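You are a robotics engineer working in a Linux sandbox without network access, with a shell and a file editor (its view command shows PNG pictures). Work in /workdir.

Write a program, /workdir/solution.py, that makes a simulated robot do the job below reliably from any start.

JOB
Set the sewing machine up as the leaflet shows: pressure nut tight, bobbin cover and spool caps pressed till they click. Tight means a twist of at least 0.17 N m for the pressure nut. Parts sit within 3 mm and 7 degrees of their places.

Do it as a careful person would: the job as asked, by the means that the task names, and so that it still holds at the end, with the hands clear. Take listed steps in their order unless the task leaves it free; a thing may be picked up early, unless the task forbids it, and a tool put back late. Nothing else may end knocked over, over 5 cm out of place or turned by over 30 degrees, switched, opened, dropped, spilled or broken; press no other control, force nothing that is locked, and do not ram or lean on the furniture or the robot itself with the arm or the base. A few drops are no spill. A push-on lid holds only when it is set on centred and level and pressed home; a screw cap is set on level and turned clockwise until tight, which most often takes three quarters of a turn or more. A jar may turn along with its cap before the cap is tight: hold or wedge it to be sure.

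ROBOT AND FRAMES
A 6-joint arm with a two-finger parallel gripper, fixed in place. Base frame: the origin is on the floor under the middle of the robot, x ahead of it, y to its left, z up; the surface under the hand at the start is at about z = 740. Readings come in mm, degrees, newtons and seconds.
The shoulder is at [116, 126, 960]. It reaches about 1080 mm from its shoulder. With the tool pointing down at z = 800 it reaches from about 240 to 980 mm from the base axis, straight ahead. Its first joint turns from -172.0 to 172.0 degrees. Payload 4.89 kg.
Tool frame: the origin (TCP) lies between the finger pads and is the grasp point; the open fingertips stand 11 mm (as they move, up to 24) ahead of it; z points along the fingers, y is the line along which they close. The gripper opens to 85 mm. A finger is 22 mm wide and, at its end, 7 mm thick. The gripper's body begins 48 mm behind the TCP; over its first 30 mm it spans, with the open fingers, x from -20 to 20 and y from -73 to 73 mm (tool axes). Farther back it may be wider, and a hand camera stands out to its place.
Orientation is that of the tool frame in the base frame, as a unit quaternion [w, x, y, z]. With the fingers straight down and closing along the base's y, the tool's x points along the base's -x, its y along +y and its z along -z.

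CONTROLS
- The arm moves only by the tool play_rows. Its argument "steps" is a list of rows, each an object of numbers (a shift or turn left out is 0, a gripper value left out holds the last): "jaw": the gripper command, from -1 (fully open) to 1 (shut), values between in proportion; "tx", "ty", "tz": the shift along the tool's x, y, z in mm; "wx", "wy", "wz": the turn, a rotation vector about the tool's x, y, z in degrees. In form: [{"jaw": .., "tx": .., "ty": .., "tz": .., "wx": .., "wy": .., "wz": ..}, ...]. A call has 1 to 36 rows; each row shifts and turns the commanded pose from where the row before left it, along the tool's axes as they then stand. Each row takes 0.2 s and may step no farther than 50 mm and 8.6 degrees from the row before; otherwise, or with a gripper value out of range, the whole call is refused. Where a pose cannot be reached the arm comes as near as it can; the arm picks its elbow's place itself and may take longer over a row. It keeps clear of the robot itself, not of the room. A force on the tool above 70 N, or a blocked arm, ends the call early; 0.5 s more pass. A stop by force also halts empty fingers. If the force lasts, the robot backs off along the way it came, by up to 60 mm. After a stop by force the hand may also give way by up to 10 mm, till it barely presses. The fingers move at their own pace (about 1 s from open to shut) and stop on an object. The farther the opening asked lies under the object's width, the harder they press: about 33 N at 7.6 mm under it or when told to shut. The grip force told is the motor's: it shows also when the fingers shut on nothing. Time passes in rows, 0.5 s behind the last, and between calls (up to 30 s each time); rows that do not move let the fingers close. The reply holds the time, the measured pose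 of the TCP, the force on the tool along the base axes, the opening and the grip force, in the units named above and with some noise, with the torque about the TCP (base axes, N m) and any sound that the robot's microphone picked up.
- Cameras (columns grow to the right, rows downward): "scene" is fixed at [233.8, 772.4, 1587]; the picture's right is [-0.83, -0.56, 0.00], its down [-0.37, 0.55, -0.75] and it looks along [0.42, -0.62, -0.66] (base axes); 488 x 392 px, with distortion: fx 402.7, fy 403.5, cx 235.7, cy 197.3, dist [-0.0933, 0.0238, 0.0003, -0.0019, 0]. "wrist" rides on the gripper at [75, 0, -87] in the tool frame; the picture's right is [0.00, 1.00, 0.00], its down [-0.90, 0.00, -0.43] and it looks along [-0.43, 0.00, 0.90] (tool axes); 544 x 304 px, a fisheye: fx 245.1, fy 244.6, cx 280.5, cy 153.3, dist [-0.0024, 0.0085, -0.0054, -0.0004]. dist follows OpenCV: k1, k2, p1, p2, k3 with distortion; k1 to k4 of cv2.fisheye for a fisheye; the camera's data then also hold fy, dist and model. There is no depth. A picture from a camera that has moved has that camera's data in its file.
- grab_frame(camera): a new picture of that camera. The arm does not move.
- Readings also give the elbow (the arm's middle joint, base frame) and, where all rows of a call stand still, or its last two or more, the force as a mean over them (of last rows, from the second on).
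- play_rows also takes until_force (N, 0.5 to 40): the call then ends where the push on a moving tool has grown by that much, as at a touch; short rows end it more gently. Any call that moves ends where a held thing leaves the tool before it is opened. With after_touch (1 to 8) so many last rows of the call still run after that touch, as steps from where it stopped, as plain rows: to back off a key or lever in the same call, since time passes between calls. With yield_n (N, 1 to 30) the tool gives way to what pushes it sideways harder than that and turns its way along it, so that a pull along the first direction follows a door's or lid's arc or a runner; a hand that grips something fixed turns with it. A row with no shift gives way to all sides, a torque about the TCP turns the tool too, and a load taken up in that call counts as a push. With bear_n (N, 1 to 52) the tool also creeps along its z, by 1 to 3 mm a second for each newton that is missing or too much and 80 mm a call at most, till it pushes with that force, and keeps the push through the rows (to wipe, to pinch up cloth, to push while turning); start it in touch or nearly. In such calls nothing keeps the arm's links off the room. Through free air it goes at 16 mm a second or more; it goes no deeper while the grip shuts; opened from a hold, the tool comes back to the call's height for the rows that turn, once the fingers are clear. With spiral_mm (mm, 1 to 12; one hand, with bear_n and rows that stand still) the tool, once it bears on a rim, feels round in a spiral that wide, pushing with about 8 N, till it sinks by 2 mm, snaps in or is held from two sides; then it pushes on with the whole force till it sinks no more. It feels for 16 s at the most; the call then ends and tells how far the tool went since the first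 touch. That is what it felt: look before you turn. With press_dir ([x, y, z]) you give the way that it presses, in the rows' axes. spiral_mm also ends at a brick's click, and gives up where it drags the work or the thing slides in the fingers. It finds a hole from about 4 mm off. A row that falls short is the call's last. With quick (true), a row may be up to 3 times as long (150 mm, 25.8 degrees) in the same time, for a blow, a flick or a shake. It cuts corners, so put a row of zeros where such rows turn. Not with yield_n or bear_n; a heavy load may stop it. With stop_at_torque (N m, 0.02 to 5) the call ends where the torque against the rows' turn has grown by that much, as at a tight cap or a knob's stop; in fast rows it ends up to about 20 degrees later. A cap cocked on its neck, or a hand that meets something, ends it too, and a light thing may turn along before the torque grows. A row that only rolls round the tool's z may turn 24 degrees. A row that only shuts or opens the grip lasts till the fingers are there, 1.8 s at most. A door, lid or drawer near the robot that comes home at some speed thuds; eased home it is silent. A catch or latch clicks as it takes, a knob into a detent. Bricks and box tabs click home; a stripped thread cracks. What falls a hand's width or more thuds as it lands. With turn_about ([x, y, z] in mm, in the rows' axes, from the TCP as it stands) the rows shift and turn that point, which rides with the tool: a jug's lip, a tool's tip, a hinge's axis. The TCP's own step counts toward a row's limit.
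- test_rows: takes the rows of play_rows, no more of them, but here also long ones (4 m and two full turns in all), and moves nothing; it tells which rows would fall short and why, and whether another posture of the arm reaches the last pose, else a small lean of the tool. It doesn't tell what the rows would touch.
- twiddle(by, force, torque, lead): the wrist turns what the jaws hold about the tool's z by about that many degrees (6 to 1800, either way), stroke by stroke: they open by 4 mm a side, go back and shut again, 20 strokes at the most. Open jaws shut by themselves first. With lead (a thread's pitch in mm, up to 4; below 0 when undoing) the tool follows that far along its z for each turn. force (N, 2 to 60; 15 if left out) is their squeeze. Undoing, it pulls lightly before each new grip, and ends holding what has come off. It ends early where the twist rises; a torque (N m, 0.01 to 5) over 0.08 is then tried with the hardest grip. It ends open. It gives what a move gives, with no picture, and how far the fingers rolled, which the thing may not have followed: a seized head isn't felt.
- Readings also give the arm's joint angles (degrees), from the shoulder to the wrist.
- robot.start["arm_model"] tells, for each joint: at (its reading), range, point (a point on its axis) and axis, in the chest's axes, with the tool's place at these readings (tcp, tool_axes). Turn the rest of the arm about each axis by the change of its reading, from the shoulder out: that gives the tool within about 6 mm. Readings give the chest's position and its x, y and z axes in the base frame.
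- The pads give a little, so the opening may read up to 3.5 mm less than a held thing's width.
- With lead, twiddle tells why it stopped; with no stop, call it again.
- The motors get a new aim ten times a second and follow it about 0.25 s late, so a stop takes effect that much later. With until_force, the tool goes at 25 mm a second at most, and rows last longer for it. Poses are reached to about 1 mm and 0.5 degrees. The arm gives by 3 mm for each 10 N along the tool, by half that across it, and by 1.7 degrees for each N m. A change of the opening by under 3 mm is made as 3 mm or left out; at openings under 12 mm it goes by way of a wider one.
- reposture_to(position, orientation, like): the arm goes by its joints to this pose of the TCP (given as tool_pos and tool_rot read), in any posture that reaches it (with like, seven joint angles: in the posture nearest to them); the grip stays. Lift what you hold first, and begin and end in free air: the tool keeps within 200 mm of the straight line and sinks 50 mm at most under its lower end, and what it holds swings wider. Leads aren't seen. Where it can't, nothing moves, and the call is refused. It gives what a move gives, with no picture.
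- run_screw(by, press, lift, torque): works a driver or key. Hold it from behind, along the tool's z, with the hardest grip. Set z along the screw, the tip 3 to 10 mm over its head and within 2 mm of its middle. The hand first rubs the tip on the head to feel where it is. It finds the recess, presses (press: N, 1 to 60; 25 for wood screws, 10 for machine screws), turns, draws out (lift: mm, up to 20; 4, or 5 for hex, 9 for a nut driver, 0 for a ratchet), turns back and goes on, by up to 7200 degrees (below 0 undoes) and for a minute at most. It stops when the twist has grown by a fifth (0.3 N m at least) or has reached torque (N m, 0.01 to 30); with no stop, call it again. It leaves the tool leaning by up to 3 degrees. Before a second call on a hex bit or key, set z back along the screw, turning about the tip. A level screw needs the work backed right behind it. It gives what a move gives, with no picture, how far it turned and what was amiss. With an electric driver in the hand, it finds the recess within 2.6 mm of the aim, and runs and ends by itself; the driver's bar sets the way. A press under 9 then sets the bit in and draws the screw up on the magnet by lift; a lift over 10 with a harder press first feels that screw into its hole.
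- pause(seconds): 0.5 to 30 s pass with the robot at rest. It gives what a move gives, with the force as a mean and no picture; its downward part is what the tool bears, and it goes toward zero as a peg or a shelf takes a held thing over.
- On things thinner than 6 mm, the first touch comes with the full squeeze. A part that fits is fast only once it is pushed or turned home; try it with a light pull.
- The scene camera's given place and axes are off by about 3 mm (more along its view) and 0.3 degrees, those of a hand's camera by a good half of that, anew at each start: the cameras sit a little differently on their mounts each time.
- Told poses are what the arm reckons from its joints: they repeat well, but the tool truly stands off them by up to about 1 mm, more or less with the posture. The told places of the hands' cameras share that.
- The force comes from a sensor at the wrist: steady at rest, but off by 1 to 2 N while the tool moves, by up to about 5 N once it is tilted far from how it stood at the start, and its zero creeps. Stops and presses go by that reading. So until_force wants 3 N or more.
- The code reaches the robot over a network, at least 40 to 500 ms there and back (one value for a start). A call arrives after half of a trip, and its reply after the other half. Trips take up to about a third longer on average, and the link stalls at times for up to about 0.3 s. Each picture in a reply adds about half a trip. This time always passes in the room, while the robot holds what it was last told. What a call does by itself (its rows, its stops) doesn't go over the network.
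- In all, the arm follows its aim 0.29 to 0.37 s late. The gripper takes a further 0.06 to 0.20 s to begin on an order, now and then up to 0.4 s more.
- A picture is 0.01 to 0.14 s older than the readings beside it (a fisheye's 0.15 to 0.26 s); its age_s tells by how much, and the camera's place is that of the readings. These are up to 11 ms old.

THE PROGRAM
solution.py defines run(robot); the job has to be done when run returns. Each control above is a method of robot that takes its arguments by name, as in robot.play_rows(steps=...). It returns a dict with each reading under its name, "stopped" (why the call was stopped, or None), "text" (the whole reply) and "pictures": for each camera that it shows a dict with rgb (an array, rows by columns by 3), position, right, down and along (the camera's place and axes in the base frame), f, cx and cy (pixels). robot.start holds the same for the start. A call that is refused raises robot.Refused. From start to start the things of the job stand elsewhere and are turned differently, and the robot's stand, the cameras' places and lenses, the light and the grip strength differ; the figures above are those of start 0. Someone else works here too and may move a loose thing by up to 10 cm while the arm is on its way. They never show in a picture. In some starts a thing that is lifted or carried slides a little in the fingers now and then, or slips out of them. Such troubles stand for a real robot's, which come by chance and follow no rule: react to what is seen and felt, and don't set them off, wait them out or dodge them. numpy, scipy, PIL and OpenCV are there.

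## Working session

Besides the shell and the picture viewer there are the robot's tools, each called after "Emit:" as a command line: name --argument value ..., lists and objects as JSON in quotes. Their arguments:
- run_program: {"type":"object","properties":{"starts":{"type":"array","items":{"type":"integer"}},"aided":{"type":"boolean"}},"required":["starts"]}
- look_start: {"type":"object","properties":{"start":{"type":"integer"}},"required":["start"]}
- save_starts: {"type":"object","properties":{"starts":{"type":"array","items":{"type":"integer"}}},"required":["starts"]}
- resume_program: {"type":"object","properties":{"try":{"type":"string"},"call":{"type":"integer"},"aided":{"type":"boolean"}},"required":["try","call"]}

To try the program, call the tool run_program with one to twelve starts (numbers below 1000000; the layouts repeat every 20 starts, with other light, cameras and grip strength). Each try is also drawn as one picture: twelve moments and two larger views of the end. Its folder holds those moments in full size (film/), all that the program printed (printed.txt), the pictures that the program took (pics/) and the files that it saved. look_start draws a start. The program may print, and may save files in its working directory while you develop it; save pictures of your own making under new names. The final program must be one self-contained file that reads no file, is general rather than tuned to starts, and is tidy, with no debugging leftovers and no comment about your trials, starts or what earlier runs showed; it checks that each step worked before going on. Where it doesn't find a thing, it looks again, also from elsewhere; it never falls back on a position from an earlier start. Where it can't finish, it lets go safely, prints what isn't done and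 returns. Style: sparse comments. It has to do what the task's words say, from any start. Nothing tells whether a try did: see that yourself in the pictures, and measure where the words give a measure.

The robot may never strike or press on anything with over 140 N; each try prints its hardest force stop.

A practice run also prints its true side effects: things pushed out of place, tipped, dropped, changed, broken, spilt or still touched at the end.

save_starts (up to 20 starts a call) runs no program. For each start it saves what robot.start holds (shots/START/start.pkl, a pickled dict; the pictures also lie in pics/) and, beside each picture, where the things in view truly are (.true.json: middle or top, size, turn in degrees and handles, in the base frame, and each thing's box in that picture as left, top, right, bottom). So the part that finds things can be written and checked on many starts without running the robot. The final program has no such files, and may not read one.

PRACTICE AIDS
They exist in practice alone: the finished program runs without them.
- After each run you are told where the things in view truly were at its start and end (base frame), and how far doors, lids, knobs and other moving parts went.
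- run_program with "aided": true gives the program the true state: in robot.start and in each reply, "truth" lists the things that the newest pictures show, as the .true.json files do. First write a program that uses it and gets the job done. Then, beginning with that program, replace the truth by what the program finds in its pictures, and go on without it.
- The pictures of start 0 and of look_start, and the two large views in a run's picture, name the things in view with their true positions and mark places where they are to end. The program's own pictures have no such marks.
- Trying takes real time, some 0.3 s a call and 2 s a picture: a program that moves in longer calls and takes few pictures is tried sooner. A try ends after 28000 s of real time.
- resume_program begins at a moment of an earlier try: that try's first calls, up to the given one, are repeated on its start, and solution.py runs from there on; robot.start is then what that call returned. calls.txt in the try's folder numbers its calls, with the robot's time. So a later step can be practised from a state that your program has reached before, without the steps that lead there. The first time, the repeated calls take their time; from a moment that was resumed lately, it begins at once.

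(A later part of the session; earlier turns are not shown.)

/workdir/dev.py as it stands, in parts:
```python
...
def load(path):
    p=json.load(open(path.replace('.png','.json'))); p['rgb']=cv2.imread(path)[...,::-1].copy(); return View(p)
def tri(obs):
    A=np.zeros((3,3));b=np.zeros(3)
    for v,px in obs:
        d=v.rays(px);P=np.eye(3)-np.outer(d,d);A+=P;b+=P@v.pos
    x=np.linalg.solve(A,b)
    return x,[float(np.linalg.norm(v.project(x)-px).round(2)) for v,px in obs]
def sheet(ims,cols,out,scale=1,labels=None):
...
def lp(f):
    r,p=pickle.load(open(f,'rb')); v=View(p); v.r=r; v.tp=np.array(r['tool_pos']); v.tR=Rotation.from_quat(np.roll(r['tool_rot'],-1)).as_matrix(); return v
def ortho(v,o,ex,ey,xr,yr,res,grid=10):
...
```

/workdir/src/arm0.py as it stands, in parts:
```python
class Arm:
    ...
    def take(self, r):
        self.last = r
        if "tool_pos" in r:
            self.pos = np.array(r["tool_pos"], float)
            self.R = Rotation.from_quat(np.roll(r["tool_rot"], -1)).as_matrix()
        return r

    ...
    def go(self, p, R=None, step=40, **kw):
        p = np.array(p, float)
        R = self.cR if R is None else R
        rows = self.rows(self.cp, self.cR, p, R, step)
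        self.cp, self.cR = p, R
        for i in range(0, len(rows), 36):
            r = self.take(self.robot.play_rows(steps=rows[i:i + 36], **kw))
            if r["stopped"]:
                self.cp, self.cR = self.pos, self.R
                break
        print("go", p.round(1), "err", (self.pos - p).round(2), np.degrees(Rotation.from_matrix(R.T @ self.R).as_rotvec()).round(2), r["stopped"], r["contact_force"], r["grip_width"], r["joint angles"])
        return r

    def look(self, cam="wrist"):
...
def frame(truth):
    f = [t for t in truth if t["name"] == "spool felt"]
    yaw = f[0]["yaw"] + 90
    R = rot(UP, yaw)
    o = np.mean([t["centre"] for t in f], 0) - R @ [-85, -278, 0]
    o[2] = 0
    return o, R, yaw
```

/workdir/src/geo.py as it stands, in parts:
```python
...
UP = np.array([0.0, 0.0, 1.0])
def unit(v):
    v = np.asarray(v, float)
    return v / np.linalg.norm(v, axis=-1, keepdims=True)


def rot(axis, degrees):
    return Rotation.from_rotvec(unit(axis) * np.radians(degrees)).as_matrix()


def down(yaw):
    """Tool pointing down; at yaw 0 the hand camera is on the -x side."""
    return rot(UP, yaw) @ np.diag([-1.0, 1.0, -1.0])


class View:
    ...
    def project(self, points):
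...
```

View /workdir/v/a.png

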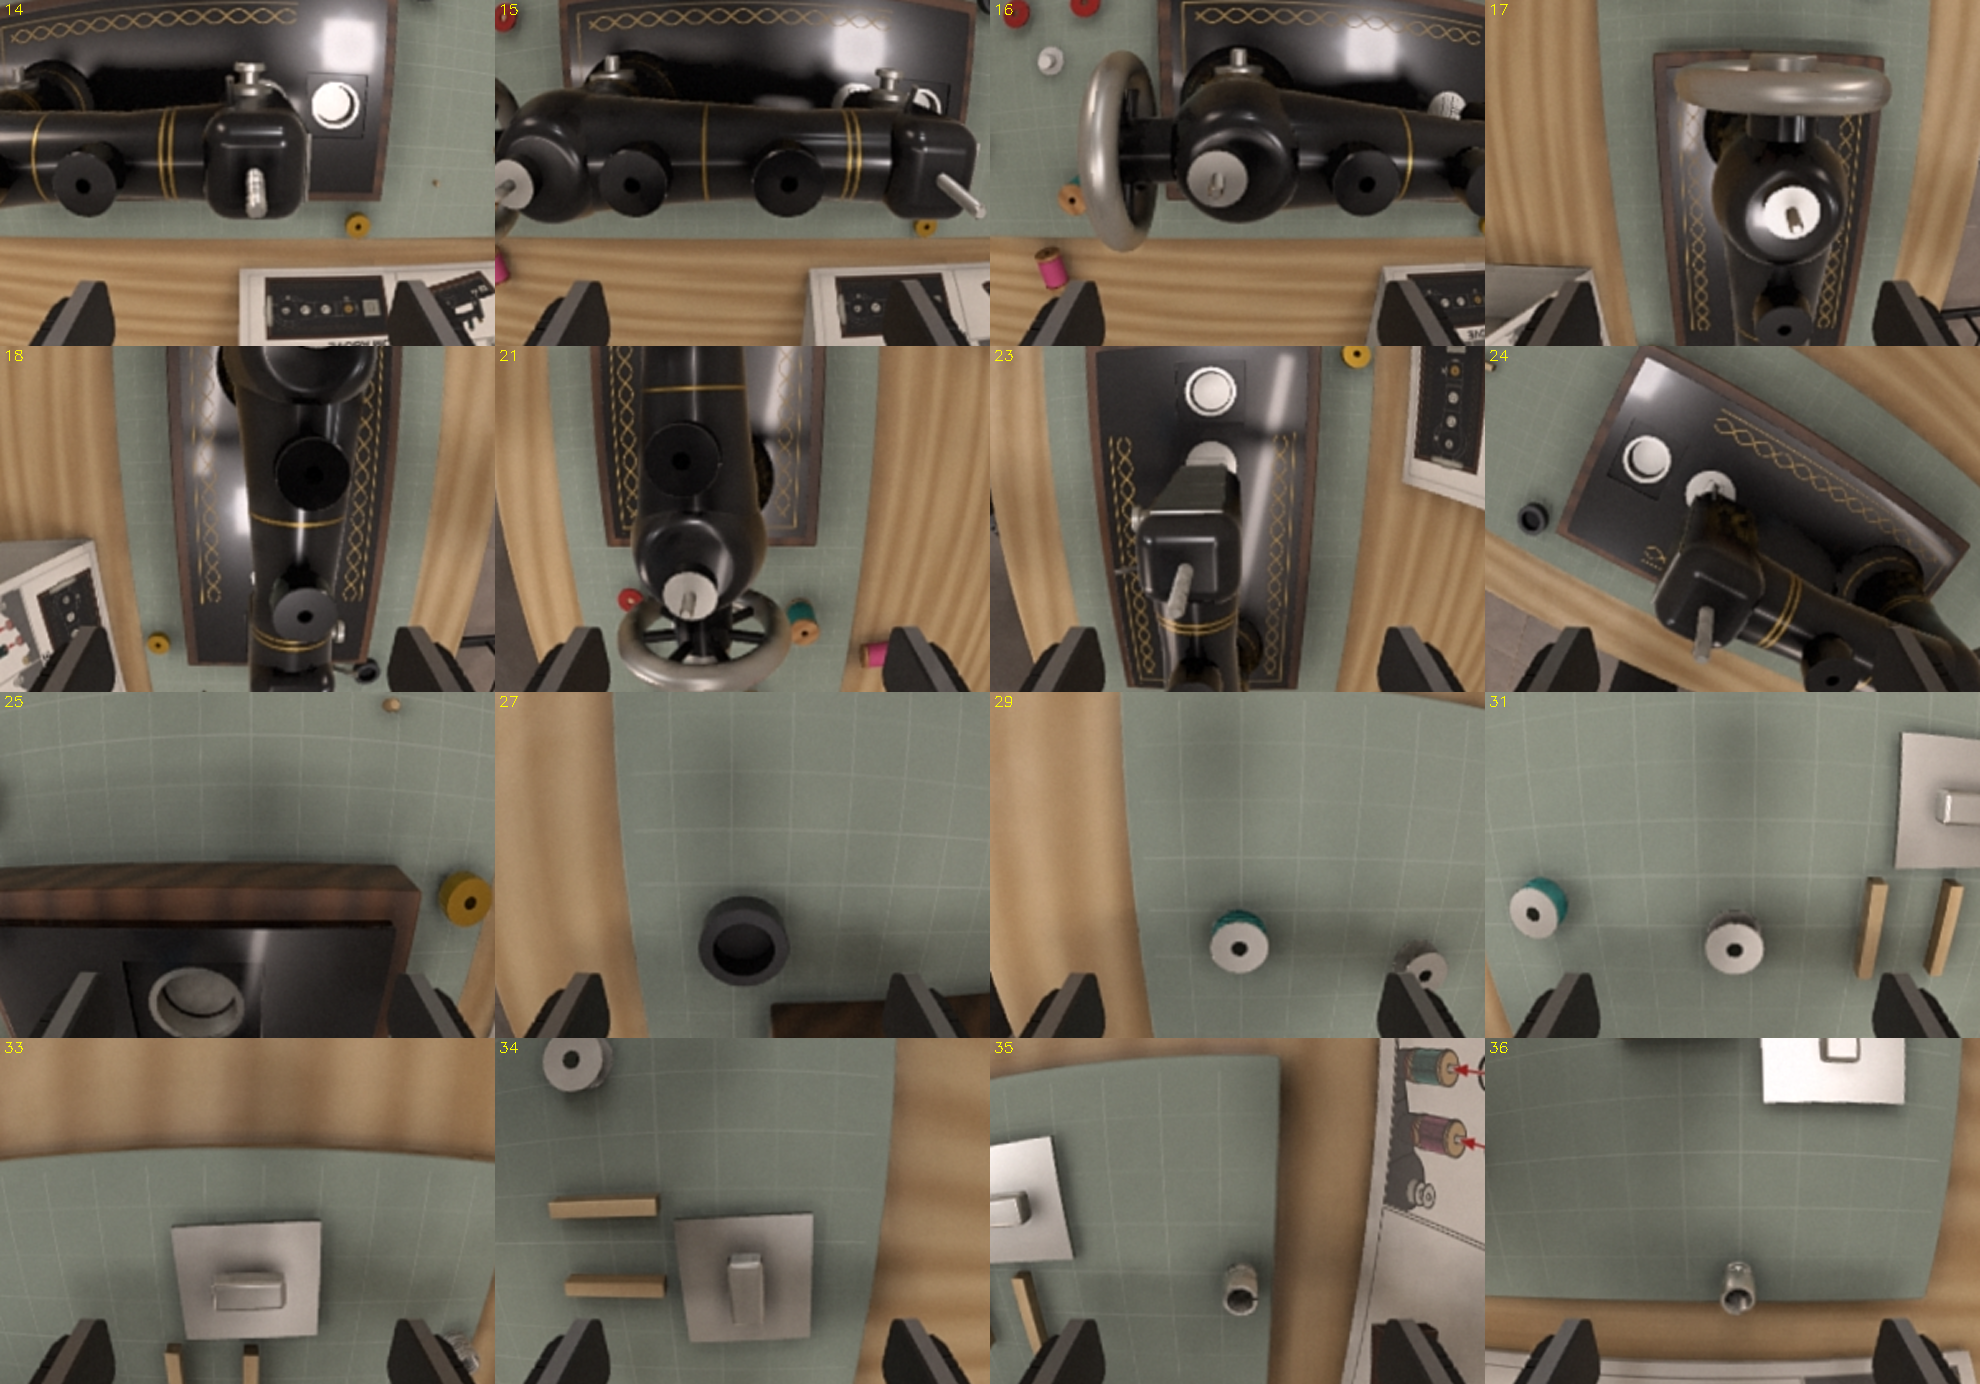

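View /workdir/v/b.png

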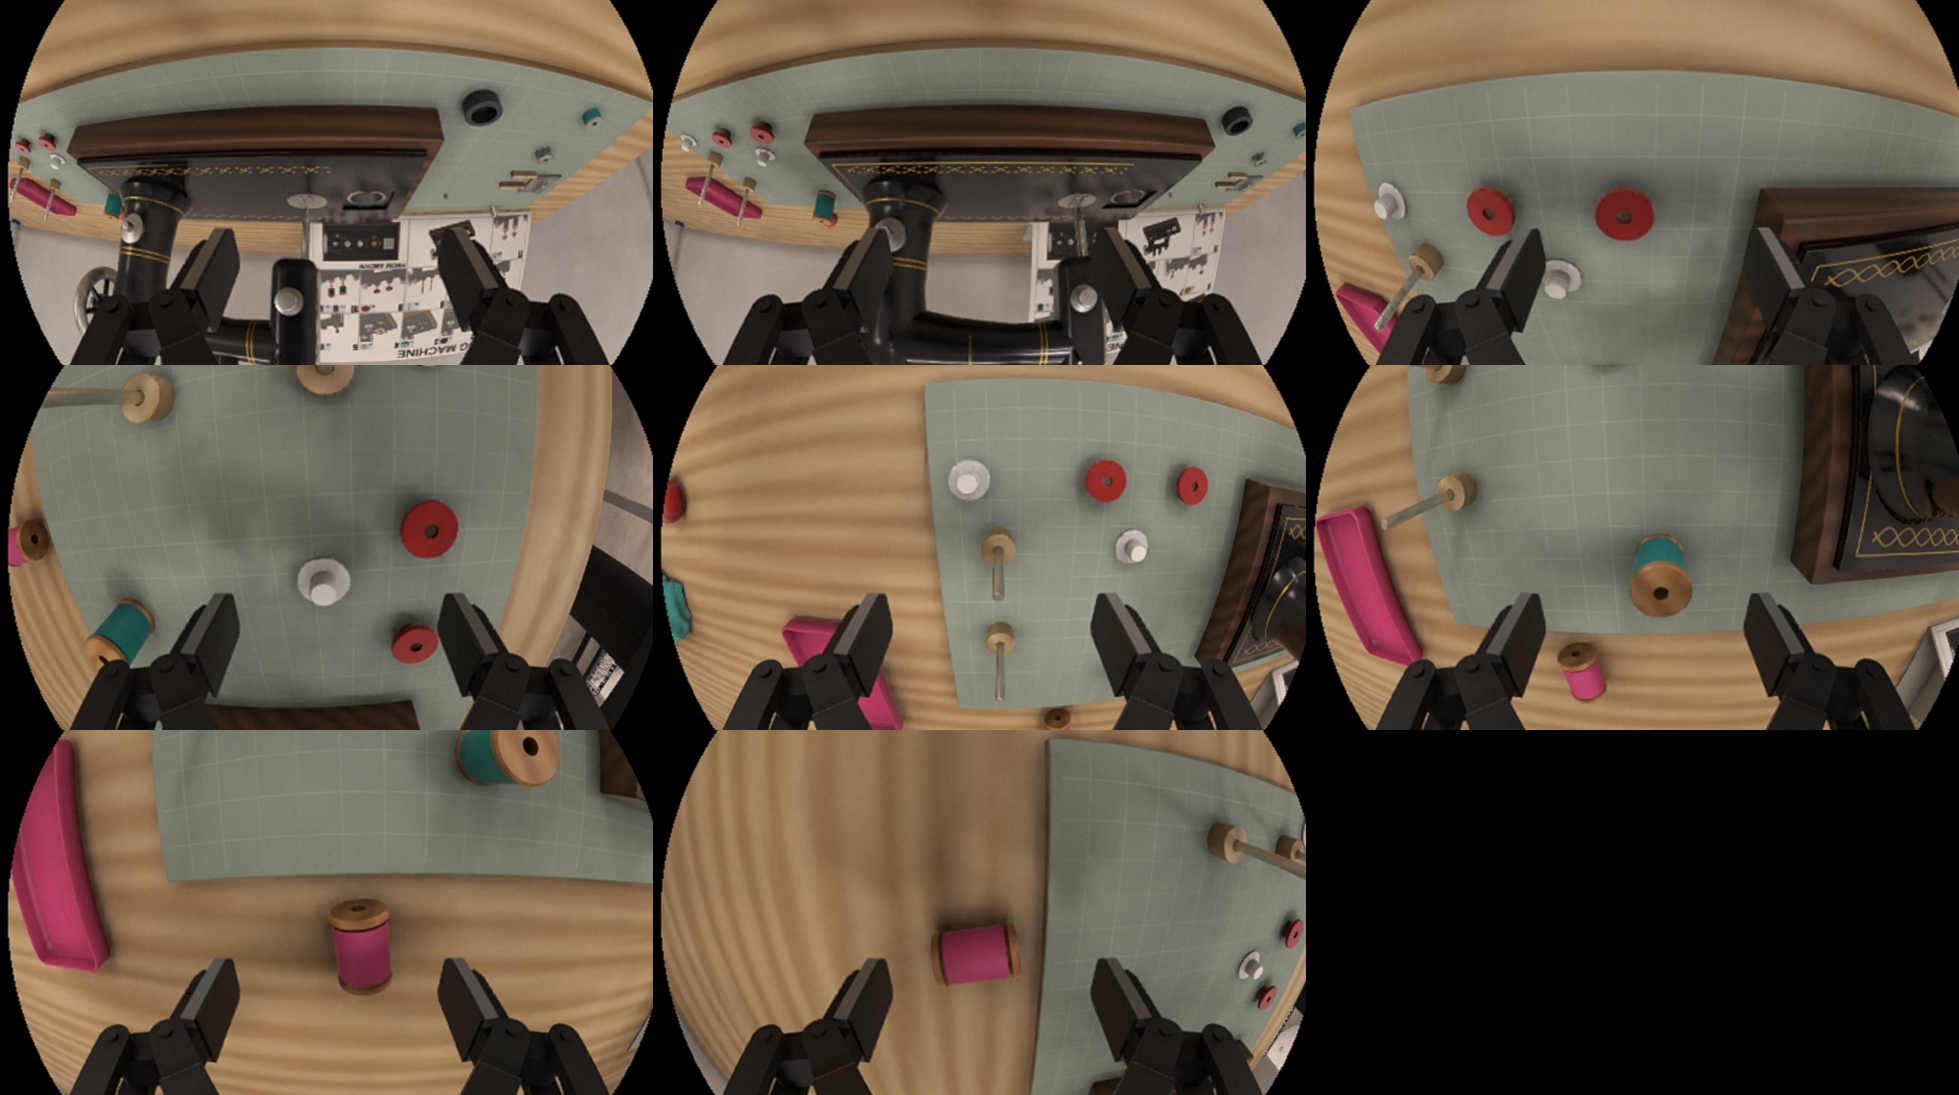

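```bash
cd /workdir; cat > t.py <<'E'
from dev import *
import re
L=open('runs/004_start0/printed.txt').read().split('\n')
a=np.radians(25.5)
C=np.array([[0,-np.cos(a),-np.sin(a)],[1,0,0],[0,-np.sin(a),np.cos(a)]])
for l in L:
    m=re.match(r'\s*look (\d+) \[(.*)\]',l)
    if m and 14<=int(m[1])<38:
        v=lp(f'runs/004_start0/s{int(m[1]):03d}.pkl'); e=np.array(m[2].split(),float); cp=v.tp-e
        R=v.axes@C.T
        print(m[1],e,v.pos-R@[75,0,-87]-cp,np.degrees(R[:2,2]),np.degrees(np.arctan2(-R[1,0],-R[0,0])).round(2))
E
python3 t.py
```

```text
14 [-0.2 -0.4  0.5] [-0.37 -0.89  0.44] [-0.04 -0.01] 0.17
15 [ 0.1 -0.3  0.5] [-0.36 -0.92  0.55] [-0.04 -0.01] 0.14
16 [0.5 0.  0.6] [ 0.04 -0.74  0.55] [-0.04 -0.02] 0.14
17 [-0.1 -0.3  0.7] [-0.7  -1.02  0.57] [-0.17  0.06] 89.8
18 [ 0.2 -0.3  1. ] [-0.4  -0.78  0.7 ] [-0.18  0.08] 89.79
19 [ 0.1 -0.3  1.1] [-0.2  -0.9   0.83] [-0.26 -0.1 ] 149.78
20 [ 0.3 -0.4  1.4] [-0.25 -0.78  1.13] [ 0.1  -0.04] 0.36
21 [ 0.4 -0.8  1.3] [ 0.25 -0.88  1.29] [0.07 0.01] -89.81
22 [-0.1 -0.6  1.2] [-0.24 -1.19  1.29] [0.07 0.01] -89.81
23 [ 0.1 -0.3  1.2] [-0.04 -0.57  1.28] [0.06 0.02] -89.8
24 [ 0.1 -0.2  1.3] [-0.1  -0.82  1.34] [ 0.01 -0.08] -150.09
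25 [ 0.  -0.3  0.8] [-0.26 -0.81  1.08] [-0.02 -0.14] -89.72
26 [ 0.7 -1.4  0.6] [ 0.6  -1.82  0.39] [-0.02 -0.15] -89.74
27 [ 0.8 -0.1  0.4] [ 0.54 -0.6   0.47] [-0.01 -0.13] -89.72
28 [ 0.8 -0.1  0.5] [ 0.34 -0.31  0.42] [0.09 0.11] -0.21
29 [ 0.3 -0.2  0.2] [ 0.07 -0.85  0.13] [ 0.22 -0.1 ] -89.9
30 [ 0.3 -0.2  0.2] [-0.15 -1.07  0.02] [ 0.17 -0.03] -0.09
31 [0.5 0.  0. ] [ 0.39 -0.36 -0.13] [-0.15  0.03] -89.91
32 [0.3 0.  0. ] [-0.1  -0.4  -0.18] [-0.13 -0.07] 0.08
33 [ 0.8 -0.2 -0.1] [ 0.55 -0.38 -0.11] [-0.21  0.01] -89.72
34 [0.8 0.  0. ] [ 0.35 -0.45  0.07] [-0.1  -0.08] -0.02
35 [ 0.3 -0.6 -0.6] [ 0.05 -0.83 -0.69] [-0.29 -0.08] -89.71
36 [ 0.4 -0.4 -0.4] [ 0.33 -0.85 -0.27] [ 0.02 -0.2 ] 0.05
37 [1.4 0.1 0. ] [ 0.83 -0.65 -0.39] [36.73 -0.07] 0.15
```

```bash
cd /workdir; ls -l --time-style=full-iso runs/004_start0/calls.txt
cat > t.py <<'E'
from dev import *
V={n:lp(f'runs/004_start0/s{n:03d}.pkl') for n in range(14,49)}
order=(14,15,16,17,18,21,23,24,25,27,29,31,33,34,35,36)
def ob(x,y):
    c,r=x//495,y//346; return V[order[r*4+c]],np.array([(x-c*495+.5)/1.65-.5+130,(y-r*346+.5)/1.65-.5+20])
O=np.array([633,58,0])
for n,p in dict(b1=[(84,187),(789,184),(305,617),(1776,680)],b2=[(632,185),(1366,185),(1784,331),(313,475),(681,460)],wd=[(1219,179),(1791,213),(690,595)],wt=[(1216,191),(1797,229),(687,611)],st=[(256,209),(979,212),(1178,610),(1702,655)],sb=[(253,175),(942,179),(1186,571),(1705,612)],race=[(335,104),(1211,391),(1647,459),(196,1003)]).items():
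    x,e=tri([ob(*q) for q in p]); print(n,x-O,e)
ims=[ortho(V[38],O+[30,0,900],[0,-1,0],[0,0,-1],(-200,200),(-120,170),.42),
ortho(load('shots/0/pics/000_wrist.png'),O+[0,0,775],[0,-1,0],[-1,0,0],(-200,200),(-145,145),.42),
ortho(V[25],O+[0,100,786],[0,-1,0],[-1,0,0],(-100,60),(-110,10),.17),
ortho(V[16],O+[0,-100,930],[0,-1,0],[-1,0,0],(-120,100),(-100,60),.23)]
s=load('shots/7/pics/000_scene.png')
sheet(ims,2,'v/a.png')
E
python3 t.py
```

```text
-rw-r--r-- 1 agent agent 3482 1970-01-01 00:00:00.000000000 +0000 runs/004_start0/calls.txt
b1 [  3.05   1.05 971.13] [11.21, 10.3, 7.43, 21.8]
b2 [  6.82 -62.87 972.08] [0.78, 1.16, 0.93, 3.0, 2.9]
wd [   7.05 -119.01  966.52] [1.06, 1.46, 1.23]
wt [   6.93 -118.97  979.86] [0.3, 2.05, 1.99]
st [  7.79  61.54 995.19] [2.14, 3.27, 2.24, 2.33]
sb [  6.92  61.23 963.66] [1.53, 2.61, 1.95, 1.18]
race [  7.36 129.8  784.72] [1.96, 1.17, 1.05, 2.17]
```

View /workdir/v/a.png

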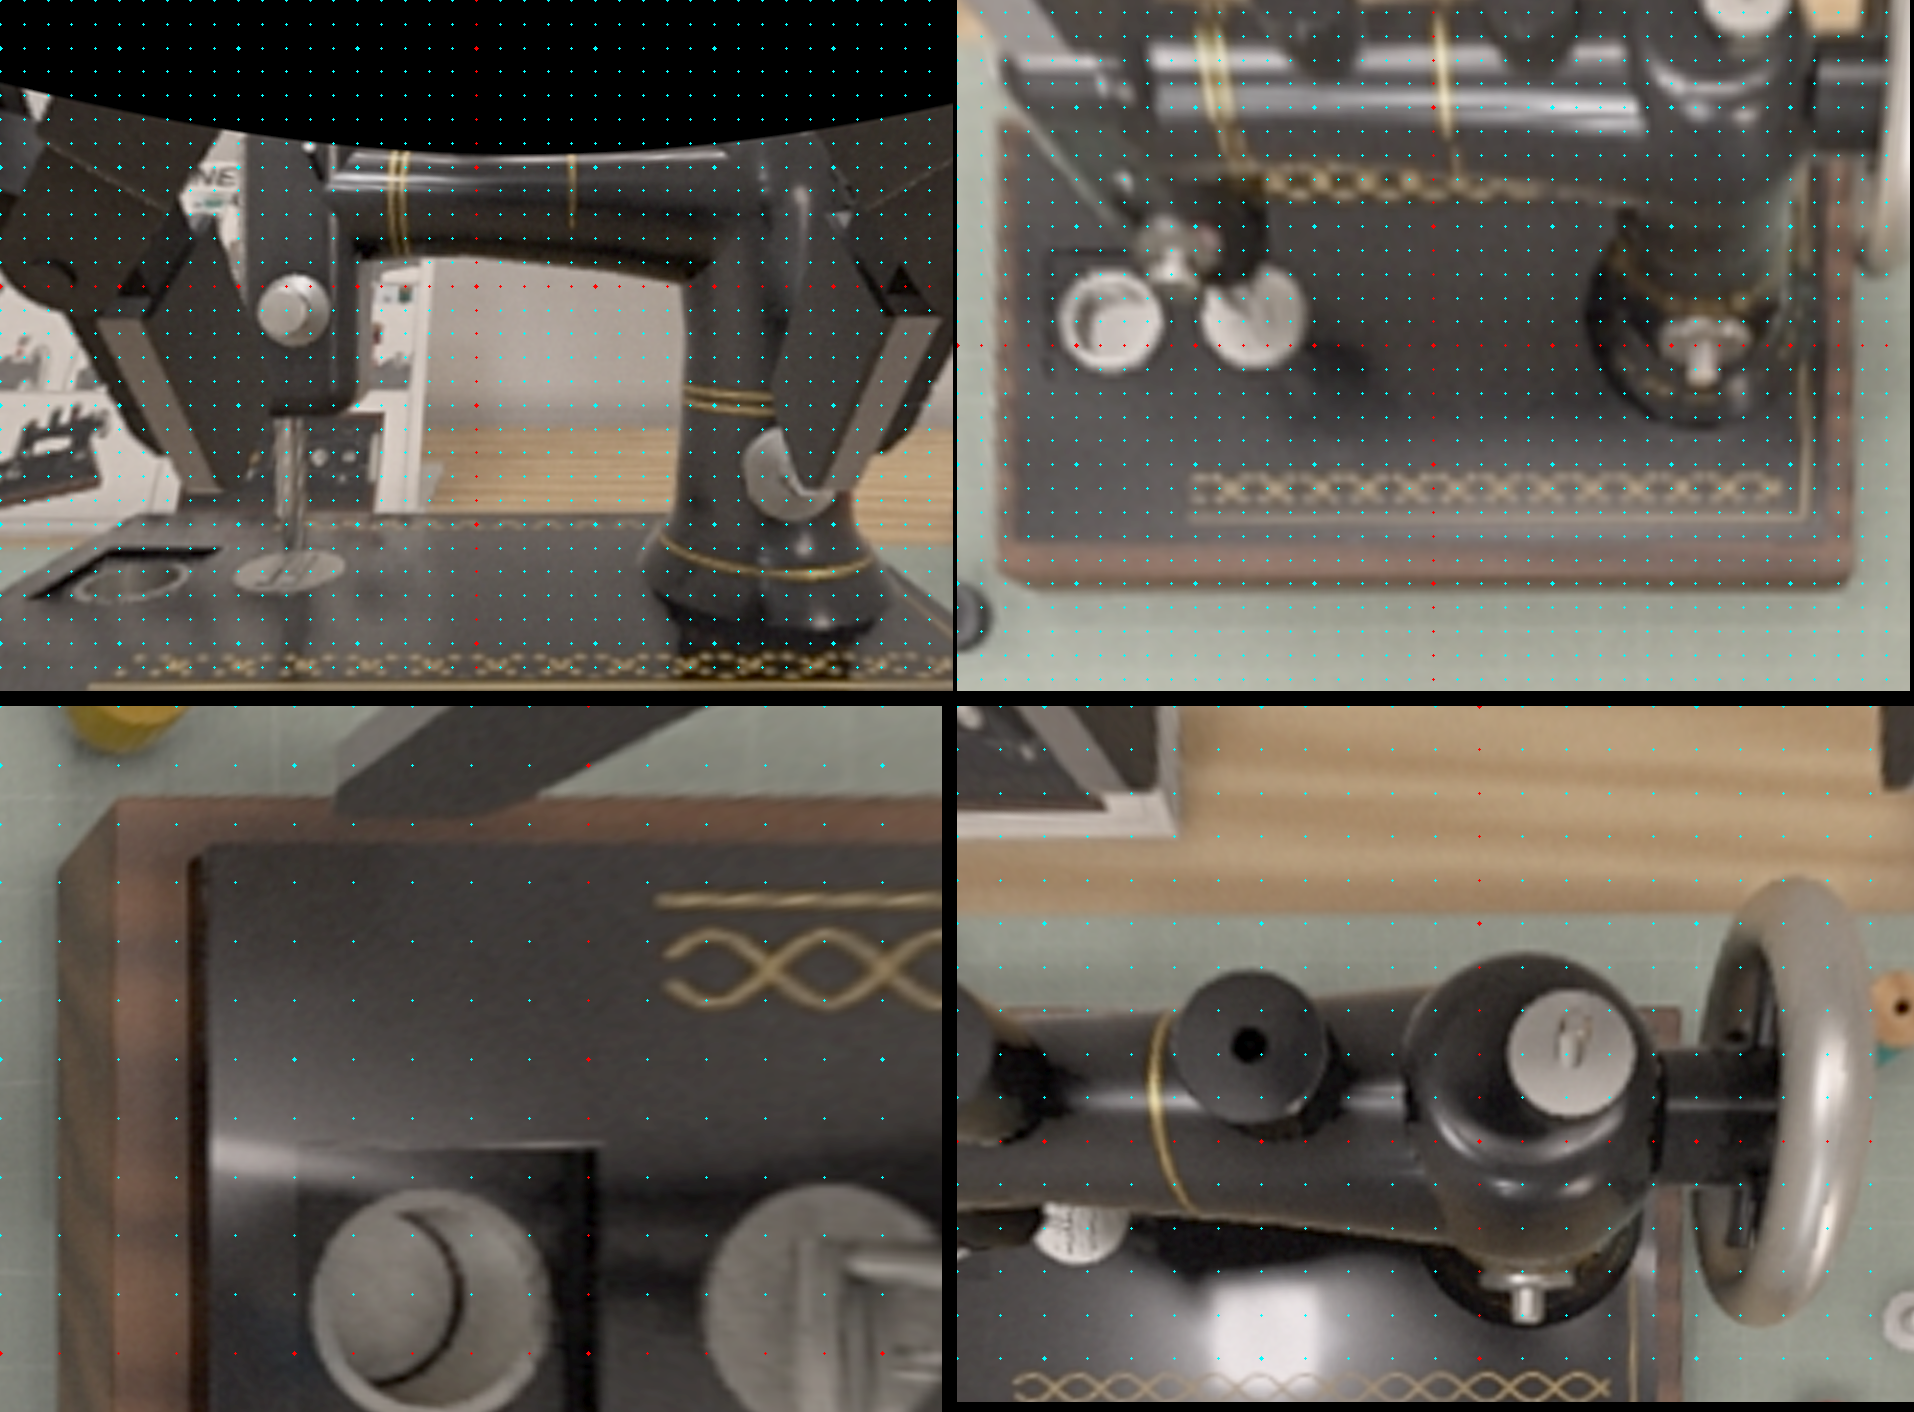

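```bash
cd /workdir; cat > meas.py <<'E'
from dev import *
import copy
def shifted(v,d):
    w=copy.copy(v); w.pos=v.pos+v.axes@d[:3]; w.axes=v.axes@Rotation.from_rotvec(np.radians(d[3:])).as_matrix(); return w
def tone(v):
    if not hasattr(v,'tone'): v.tone=np.log(v.rgb.astype(np.float32)+25)
    return v.tone
def edges(v,px,n,W):
    d=np.arange(-W-1,W+1.01,.5); t=n[:,::-1]*[1,-1]
    q=(px[:,None,None]+n[:,None,None]*d[None,:,None,None]+t[:,None,None]*np.array([-1,0,1])[None,None,:,None]).astype(np.float32)
    s=cv2.remap(tone(v),q[...,0].reshape(len(px),-1),q[...,1].reshape(len(px),-1),cv2.INTER_CUBIC).reshape(len(px),len(d),3,3).mean(2)
    g=np.linalg.norm(s[:,2:]-s[:,:-2],axis=-1); d=d[1:-1]
    pk=(g[:,1:-1]>=g[:,2:])&(g[:,1:-1]>=g[:,:-2])
    sc=pk*g[:,1:-1]/(g[:,1:-1]+.15)*np.exp(-.5*(d[1:-1]/(.7*W))**2)
    k=sc.argmax(1)+1; i=np.arange(len(px)); a,b,c=g[i,k-1],g[i,k],g[i,k+1]
    off=d[k]+.25*np.clip((a-c)/np.minimum(a-2*b+c,-1e-6),-1,1)
    return px+n*off[:,None],(sc.max(1)>0)*b/(b+.15)
def usable(px):
    x,y=px.T
    return (x>25)&(x<520)&(y>5)&(y<298)&~((y>185)&(abs(x-280)>75))
def circle(p,n=48):
    a=np.linspace(0,2*np.pi,n,endpoint=False); e=np.c_[np.cos(a),np.sin(a),0*a]
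    return p[:3]+p[3]*e,np.cross(UP,e)
def bundle(V,feat,x0,sig,Ws=(5,4,3,2,2,1.5,1.5),vis=None):
    # feat: list of (fn(x)->(pts,tan), views, mode)
    x=np.array(x0,float); x0=x.copy()
    for v in V.values(): tone(v)
    for W in Ws:
        obs=[]
        for fn,ns,mode in feat:
            P,T=fn(x)
            for n in ns:
                v=shifted(V[n],x[:6]); px=v.project(P); t=unit(v.project(P+.1*T)-px); nn=t[:,::-1]*[1,-1]
                ok=usable(px); f=(unit((v.pos-P)*[1,1,0])*np.cross(T,UP)).sum(1)
                if mode=='near': ok&=f>.2
                if mode=='far': ok&=f<-.2
                if callable(mode): ok&=mode(v,P,f)
                q,w=edges(v,px,nn,W); obs.append((fn,n,q,nn,w*ok))
        def res(x):
            S={n:shifted(V[n],x[:6]) for n in {o[1] for o in obs}}
            return np.concatenate([((S[n].project(fn(x)[0])-q)*nn).sum(1)*w for fn,n,q,nn,w in obs]+[(x-x0)/sig*.3])
        r=optimize.least_squares(res,x,loss='cauchy',f_scale=.15*W,max_nfev=8); x=r.x
    print('rms',np.median(abs(r.fun[r.fun!=0])))
    return x
def draw(V,feat,x,ns,out,box=(200,90,360,210),k=4,cols=3):
    ims=[]
    for n in ns:
        v=shifted(V[n],x[:6]); im=cv2.resize((255*(v.rgb/255)**.7).astype(np.uint8),None,fx=k,fy=k,interpolation=cv2.INTER_CUBIC)
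        for fn,nn,_ in feat:
            if n in nn:
                for p in (v.project(fn(x)[0])+.5)*k-.5: cv2.circle(im,(int(round(p[0])),int(round(p[1]))),1,(0,255,0),-1)
        ims.append(im[box[1]*k:box[3]*k,box[0]*k:box[2]*k])
    sheet(ims,cols,out)
E
cat > t.py <<'E'
from meas import *
V={n:lp(f'runs/004_start0/s{n:03d}.pkl') for n in range(14,49)}
for v in V.values(): v.pos-=[633,58,0]
C=dict(b1=([7,-3,970,13],[14,15,18,20,22],0),b2=([7,-63,970,13],[15,16,18,19,20,21],0),h1=([7,-3,970,3.3],[14,15,18,20,22],0),h2=([7,-63,970,3.3],[15,16,18,19,20,21],0),
 wd=([7,-119,966,12],[15,16,17,21],0),ro=([7,130,783,20],[14,23,24,25],0),ri=([7,130,783,16.5],[25,14,24],0),st=([7,61.5,995,3],[14,15,22,23,24],'far'),
 fb=([-111,342,761.5,10.3],[26,29,30,31,32],0),fbh=([-111,342,761.5,3],[29,30,31,32],0),eb=([-37,328,761.5,10.3],[26,31,32,34],0),ebb=([-37,328,750,10.3],[26,31,32],'near'),
 co=([-106,212,764,16],[27,28],0),ci=([-106,212,764,11],[27,28],0),cb=([-106,212,750,16],[27,28],'near'),
 fo=([-85,-243,763,14],[39,40,42,43],'far'),fi=([-85,-243,763,3.5],[39,40,42,43],'near'),so=([89,-260,793,14.5],[45,46,47],0),si=([89,-260,793,3.5],[45,46,47],0),
 ko=([-35,-284,753,13.5],[39,42,43,44],'far'),kt=([-35,-284,765,6],[39,42,43,44],0))
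x0=[0]*6;feat=[]
for i,(k,(p,ns,m)) in enumerate(C.items()):
    x0+=p; feat.append((lambda x,i=i:circle(x[6+4*i:10+4*i]),ns,m))
x=bundle(V,feat,x0,np.array([2,2,2,.3,.3,.3]+[3,3,3,3]*len(C)))
print(x[:6])
for i,k in enumerate(C): print(k,x[6+4*i:10+4*i])
draw(V,feat,x,[14,15,16,23,27,31,39,42,45],'v/a.png')
np.save('D0.npy',x[:6])
E
time python3 t.py
```

```text
rms 0.12978774285356906
[-0.95 -1.06  6.21 -0.13  0.06  0.06]
b1 [  7.24  -5.3  968.56  13.44]
b2 [  7.59 -63.47 967.9   13.42]
h1 [  7.48  -5.38 969.42   2.96]
h2 [  7.66 -63.42 969.13   3.05]
wd [   7.57 -119.53  965.16   11.43]
ro [  7.42 128.46 784.63  19.94]
ri [  7.9  126.71 780.04  18.29]
st [  7.47  60.41 991.21   3.18]
fb [-111.44  341.55  759.21   10.35]
fbh [-111.4   341.45  759.54    2.59]
eb [-37.42 327.62 759.4   10.33]
ebb [-37.41 327.45 752.26  10.63]
co [-106.45  211.62  761.38   15.94]
ci [-106.44  211.74  762.12   10.69]
cb [-106.5   211.61  750.48   15.85]
fo [ -85.14 -243.53  760.82   13.62]
fi [ -85.13 -243.42  761.37    3.38]
so [  89.   -260.29  790.14   14.95]
si [  89.04 -260.34  791.44    3.3 ]
ko [ -35.08 -284.25  750.71   13.43]
kt [ -34.95 -284.42  763.21    6.12]
real	0m24.239s
user	0m29.814s
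sys	0m0.304s
```

View /workdir/v/a.png

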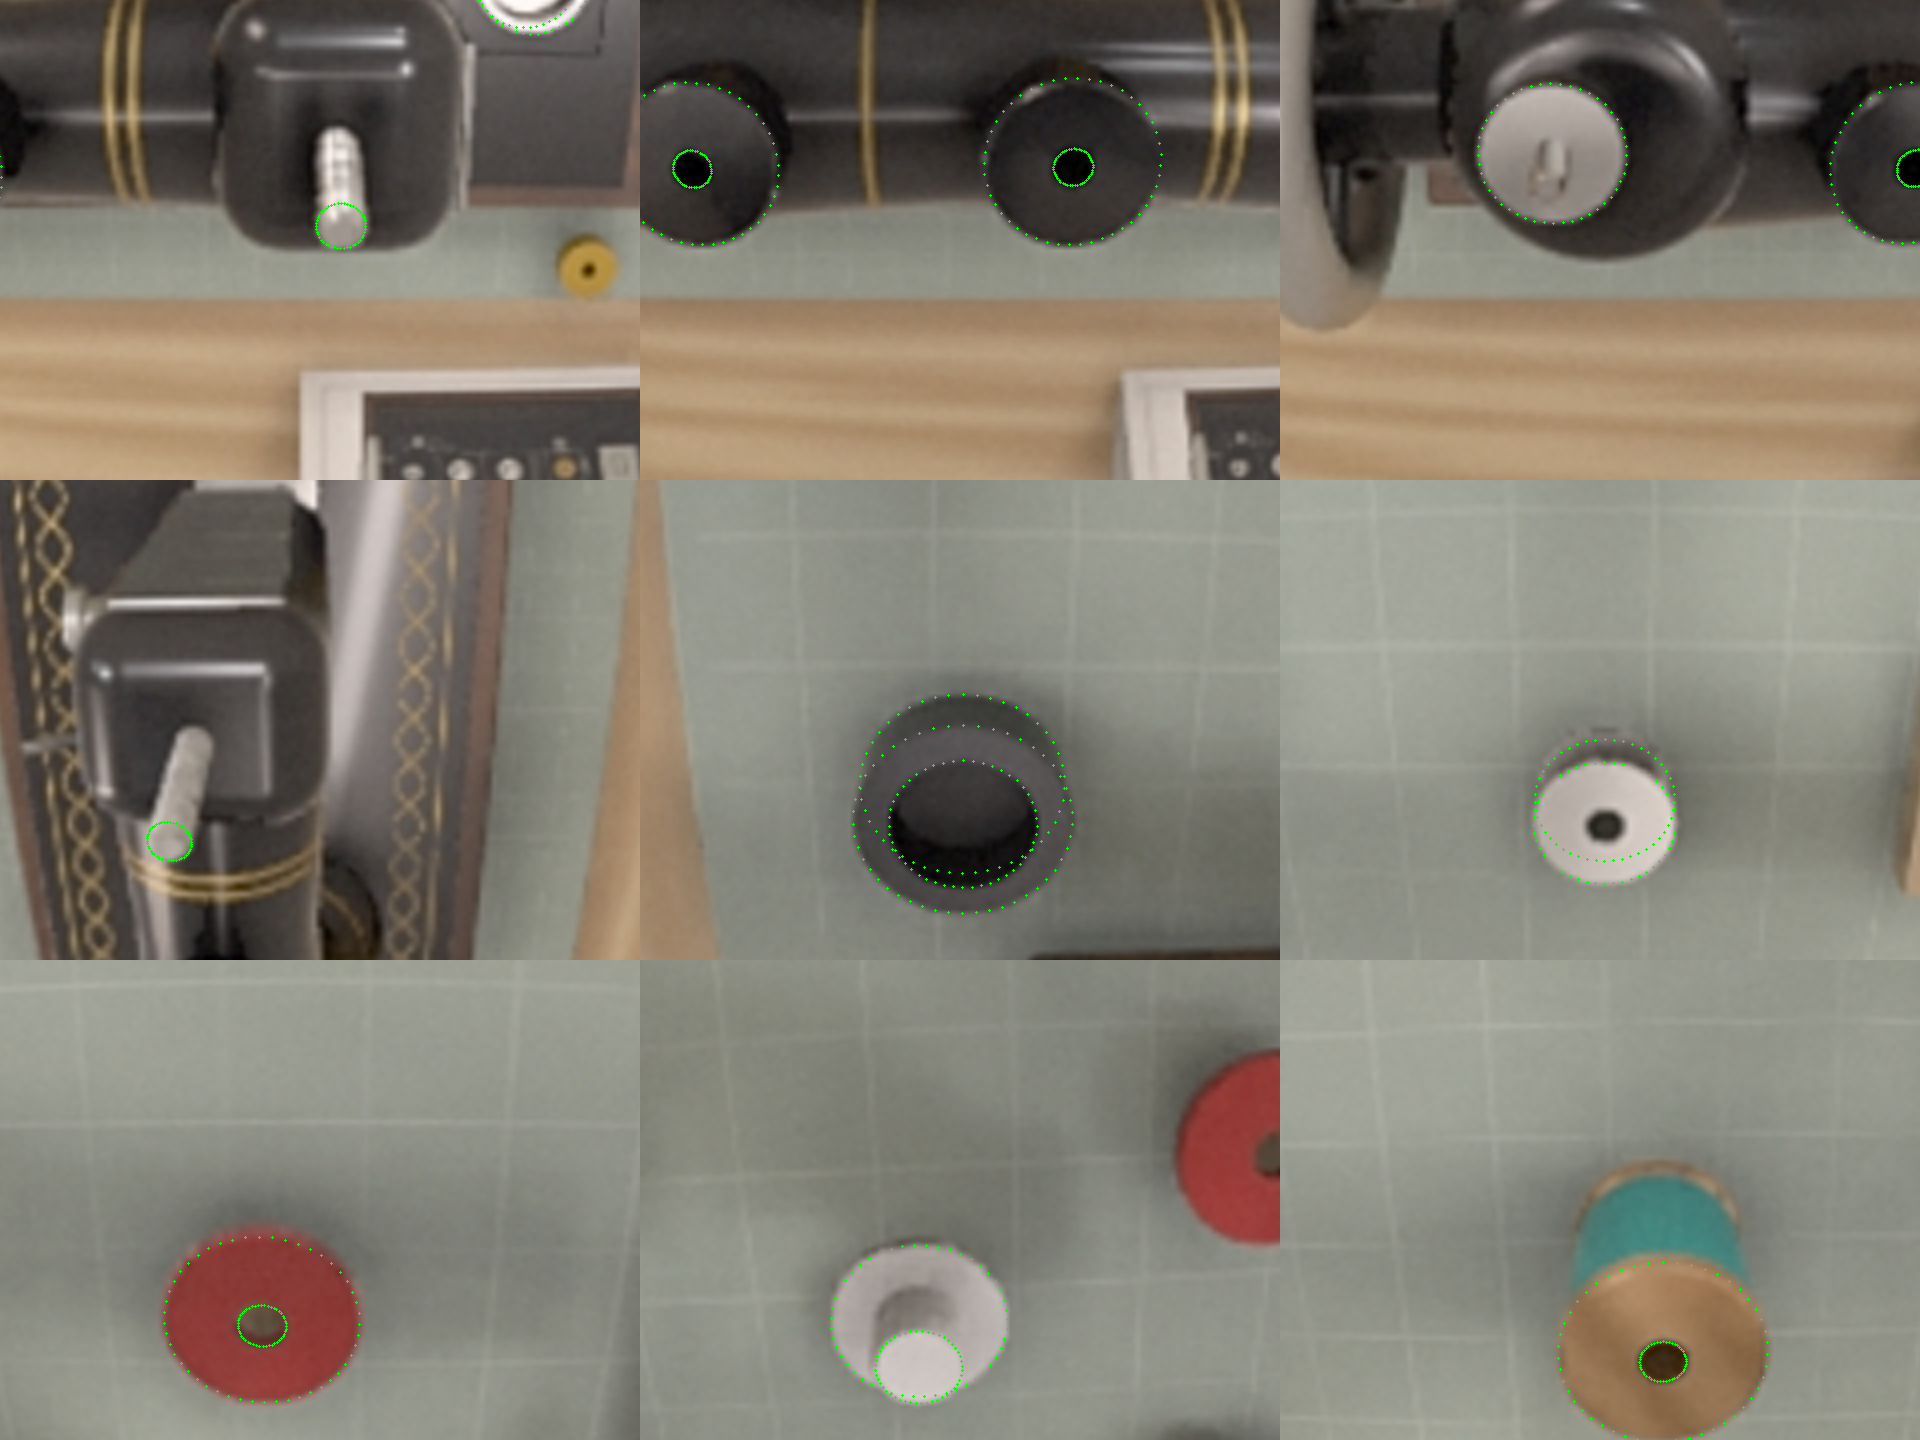

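```bash
cd /workdir
python3 - <<'E'
s=open('src/arm0.py').read()
s=s.replace('''        print("go", p.round(1)''','''        if kw:
            self.cp = self.pos.copy()
            print("  ", kw, (self.pos - p).round(1), self.pos, r["contact_force"], r["moment"], r["grip_width"], {k: v for k, v in r.items() if k not in ("text", "truth", "pictures", "tool_pos", "tool_rot", "contact_force", "moment", "grip_width", "joint angles", "elbow", "chest position", "chest axes") and "allow" not in k})
            return r
        if np.linalg.norm(self.pos - p) > 3 and abs(r["contact_force"][2]) < 3:
            raise RuntimeError(str(p) + r["text"])
        return r
        print("go", p.round(1)''')
open('src/arm0.py','w').write(s)
E
cat > src/x1.py <<'E'

def tip(w):
    return 11 + np.sqrt(57.5 ** 2 - (w / 2 - 5.5) ** 2) - 44


def run(robot):
    a = Arm(robot)
    T = robot.start["truth"]
    o, M, yaw = frame(T)
    W = lambda *p: o + M @ np.array(p, float)
    def jaw(w):
        a.jaw = 1 - 2 * w / 85
        r = a.take(robot.play_rows(steps=[{"jaw": a.jaw}, {}]))
        print("  jaw", w, r["grip_width"], r["grip_force"], r["contact_force"])
    def still(n, **kw):
        r = a.take(robot.play_rows(steps=[{}] * n, **kw))
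        print("  ", kw, " | ".join(l for l in r["text"].split("\n") if not l.startswith(("chest", "elbow", "joint", "truth"))))
        a.cp = a.pos - [0, 0, 0.3 * r["contact_force"][2]]
    def tell(n):
        g = a.look()
        print("  TRUTH", [(t["centre"], t["tilt"], t["yaw"], t["foot_top_z"]) for t in g["truth"] if t["name"] == n])
    def fine(p, R):
        a.go(p, R)
        a.cp = a.pos.copy()
        a.go(p, R)
    used = []
    # name, width, tip height over foot, seat y, entry z, seat z, pitch, pick yaw, place yaw, press
    jobs = [("bobbin case", 32, 8, 128.9, 786, 779, 11, -60, -90, 0), ("full bobbin", 20.6, 6, 128.9, 786, 780, 11, -90, -90, 0),
            ("bobbin cover", 24, 6, 128.9, 789, 784, 11, -87, -90, 35), ("presser spring", 12, 8, 60.9, 995, 964, 0, 0, 0, 0),
            ("pressure nut", 25, 3, 60.9, 995, 985, 0, -90, 30, 0),
            ("empty bobbin", 20.6, 1.5, -119.2, 980, 967, 0, -90, -90, 20),
            ("spool pin", 6, 55, -5.1, 971, 950, 0, 0, 0, 25), ("spool felt", 28, -1, -5.1, 1030, 976, 0, 0, 0, 0),
            ("teal spool", 30, 22, -5.1, 1030, 974, 0, 0, 0, 0), ("spool cap", 12, 5, -5.1, 1030, 1015, 0, 0, 0, 35)]
    for n, w, h, sy, ez, sz, pitch, py, qy, press in jobs:
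        print(n)
        t = [t for t in T if t["name"] == n][-1]
        foot = np.array([*t["centre"][:2], t["foot_top_z"][0]])
        P = rot([0, 1, 0], -pitch)
        R = down(yaw + py) @ P
        g = foot + UP * h - R[:, 2] * tip(w)
        a.jaw = 1 - 2 * (w + 16) / 85
        a.go([*g[:2], 1090], R)
        a.go(g + UP * 30); a.look()
        a.cp = a.pos.copy()
        a.go(g, step=5, until_force=5)
        jaw(max(0, w - 5))
        a.go(g + UP * 30, step=8); tell(n)
        a.go([*g[:2], 1090 + h])
        R = down(yaw + qy) @ P
        g = W(7.7, sy, ez) + UP * h - R[:, 2] * tip(w)
        a.go([*g[:2], 1090 + h] + (W(0, 30, 0) - o if pitch else 0), R)
        if pitch:
            a.go(g + UP * 20 + W(0, 30, 0) - o)
        fine(g + UP * 7, R); tell(n)
        r = a.go(g + UP * (sz - ez), step=1.5, until_force=4)
        if r["stopped"] and a.pos[2] > g[2] - 4:
            tell(n)
            still(3, bear_n=10, spiral_mm=3)
        if press:
            still(10, bear_n=press / 2)
            still(10, bear_n=press)
        tell(n)
        if "nut" in n:
            for _ in range(3):
                r = a.take(robot.twiddle(by=720, force=30, torque=0.25, lead=1.0))
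                print(r["text"]); tell(n)
            a.cp, a.cR = a.pos, a.R
        jaw(w + 10)
        a.go(a.cp + UP * 20, step=5); tell(n)
        if pitch:
            a.go(a.cp + W(0, 30, 0) - o)
        a.go([*a.cp[:2], 1090])
E
cat src/geo.py src/arm0.py src/x1.py > solution.py
```

```text
(no output)
```

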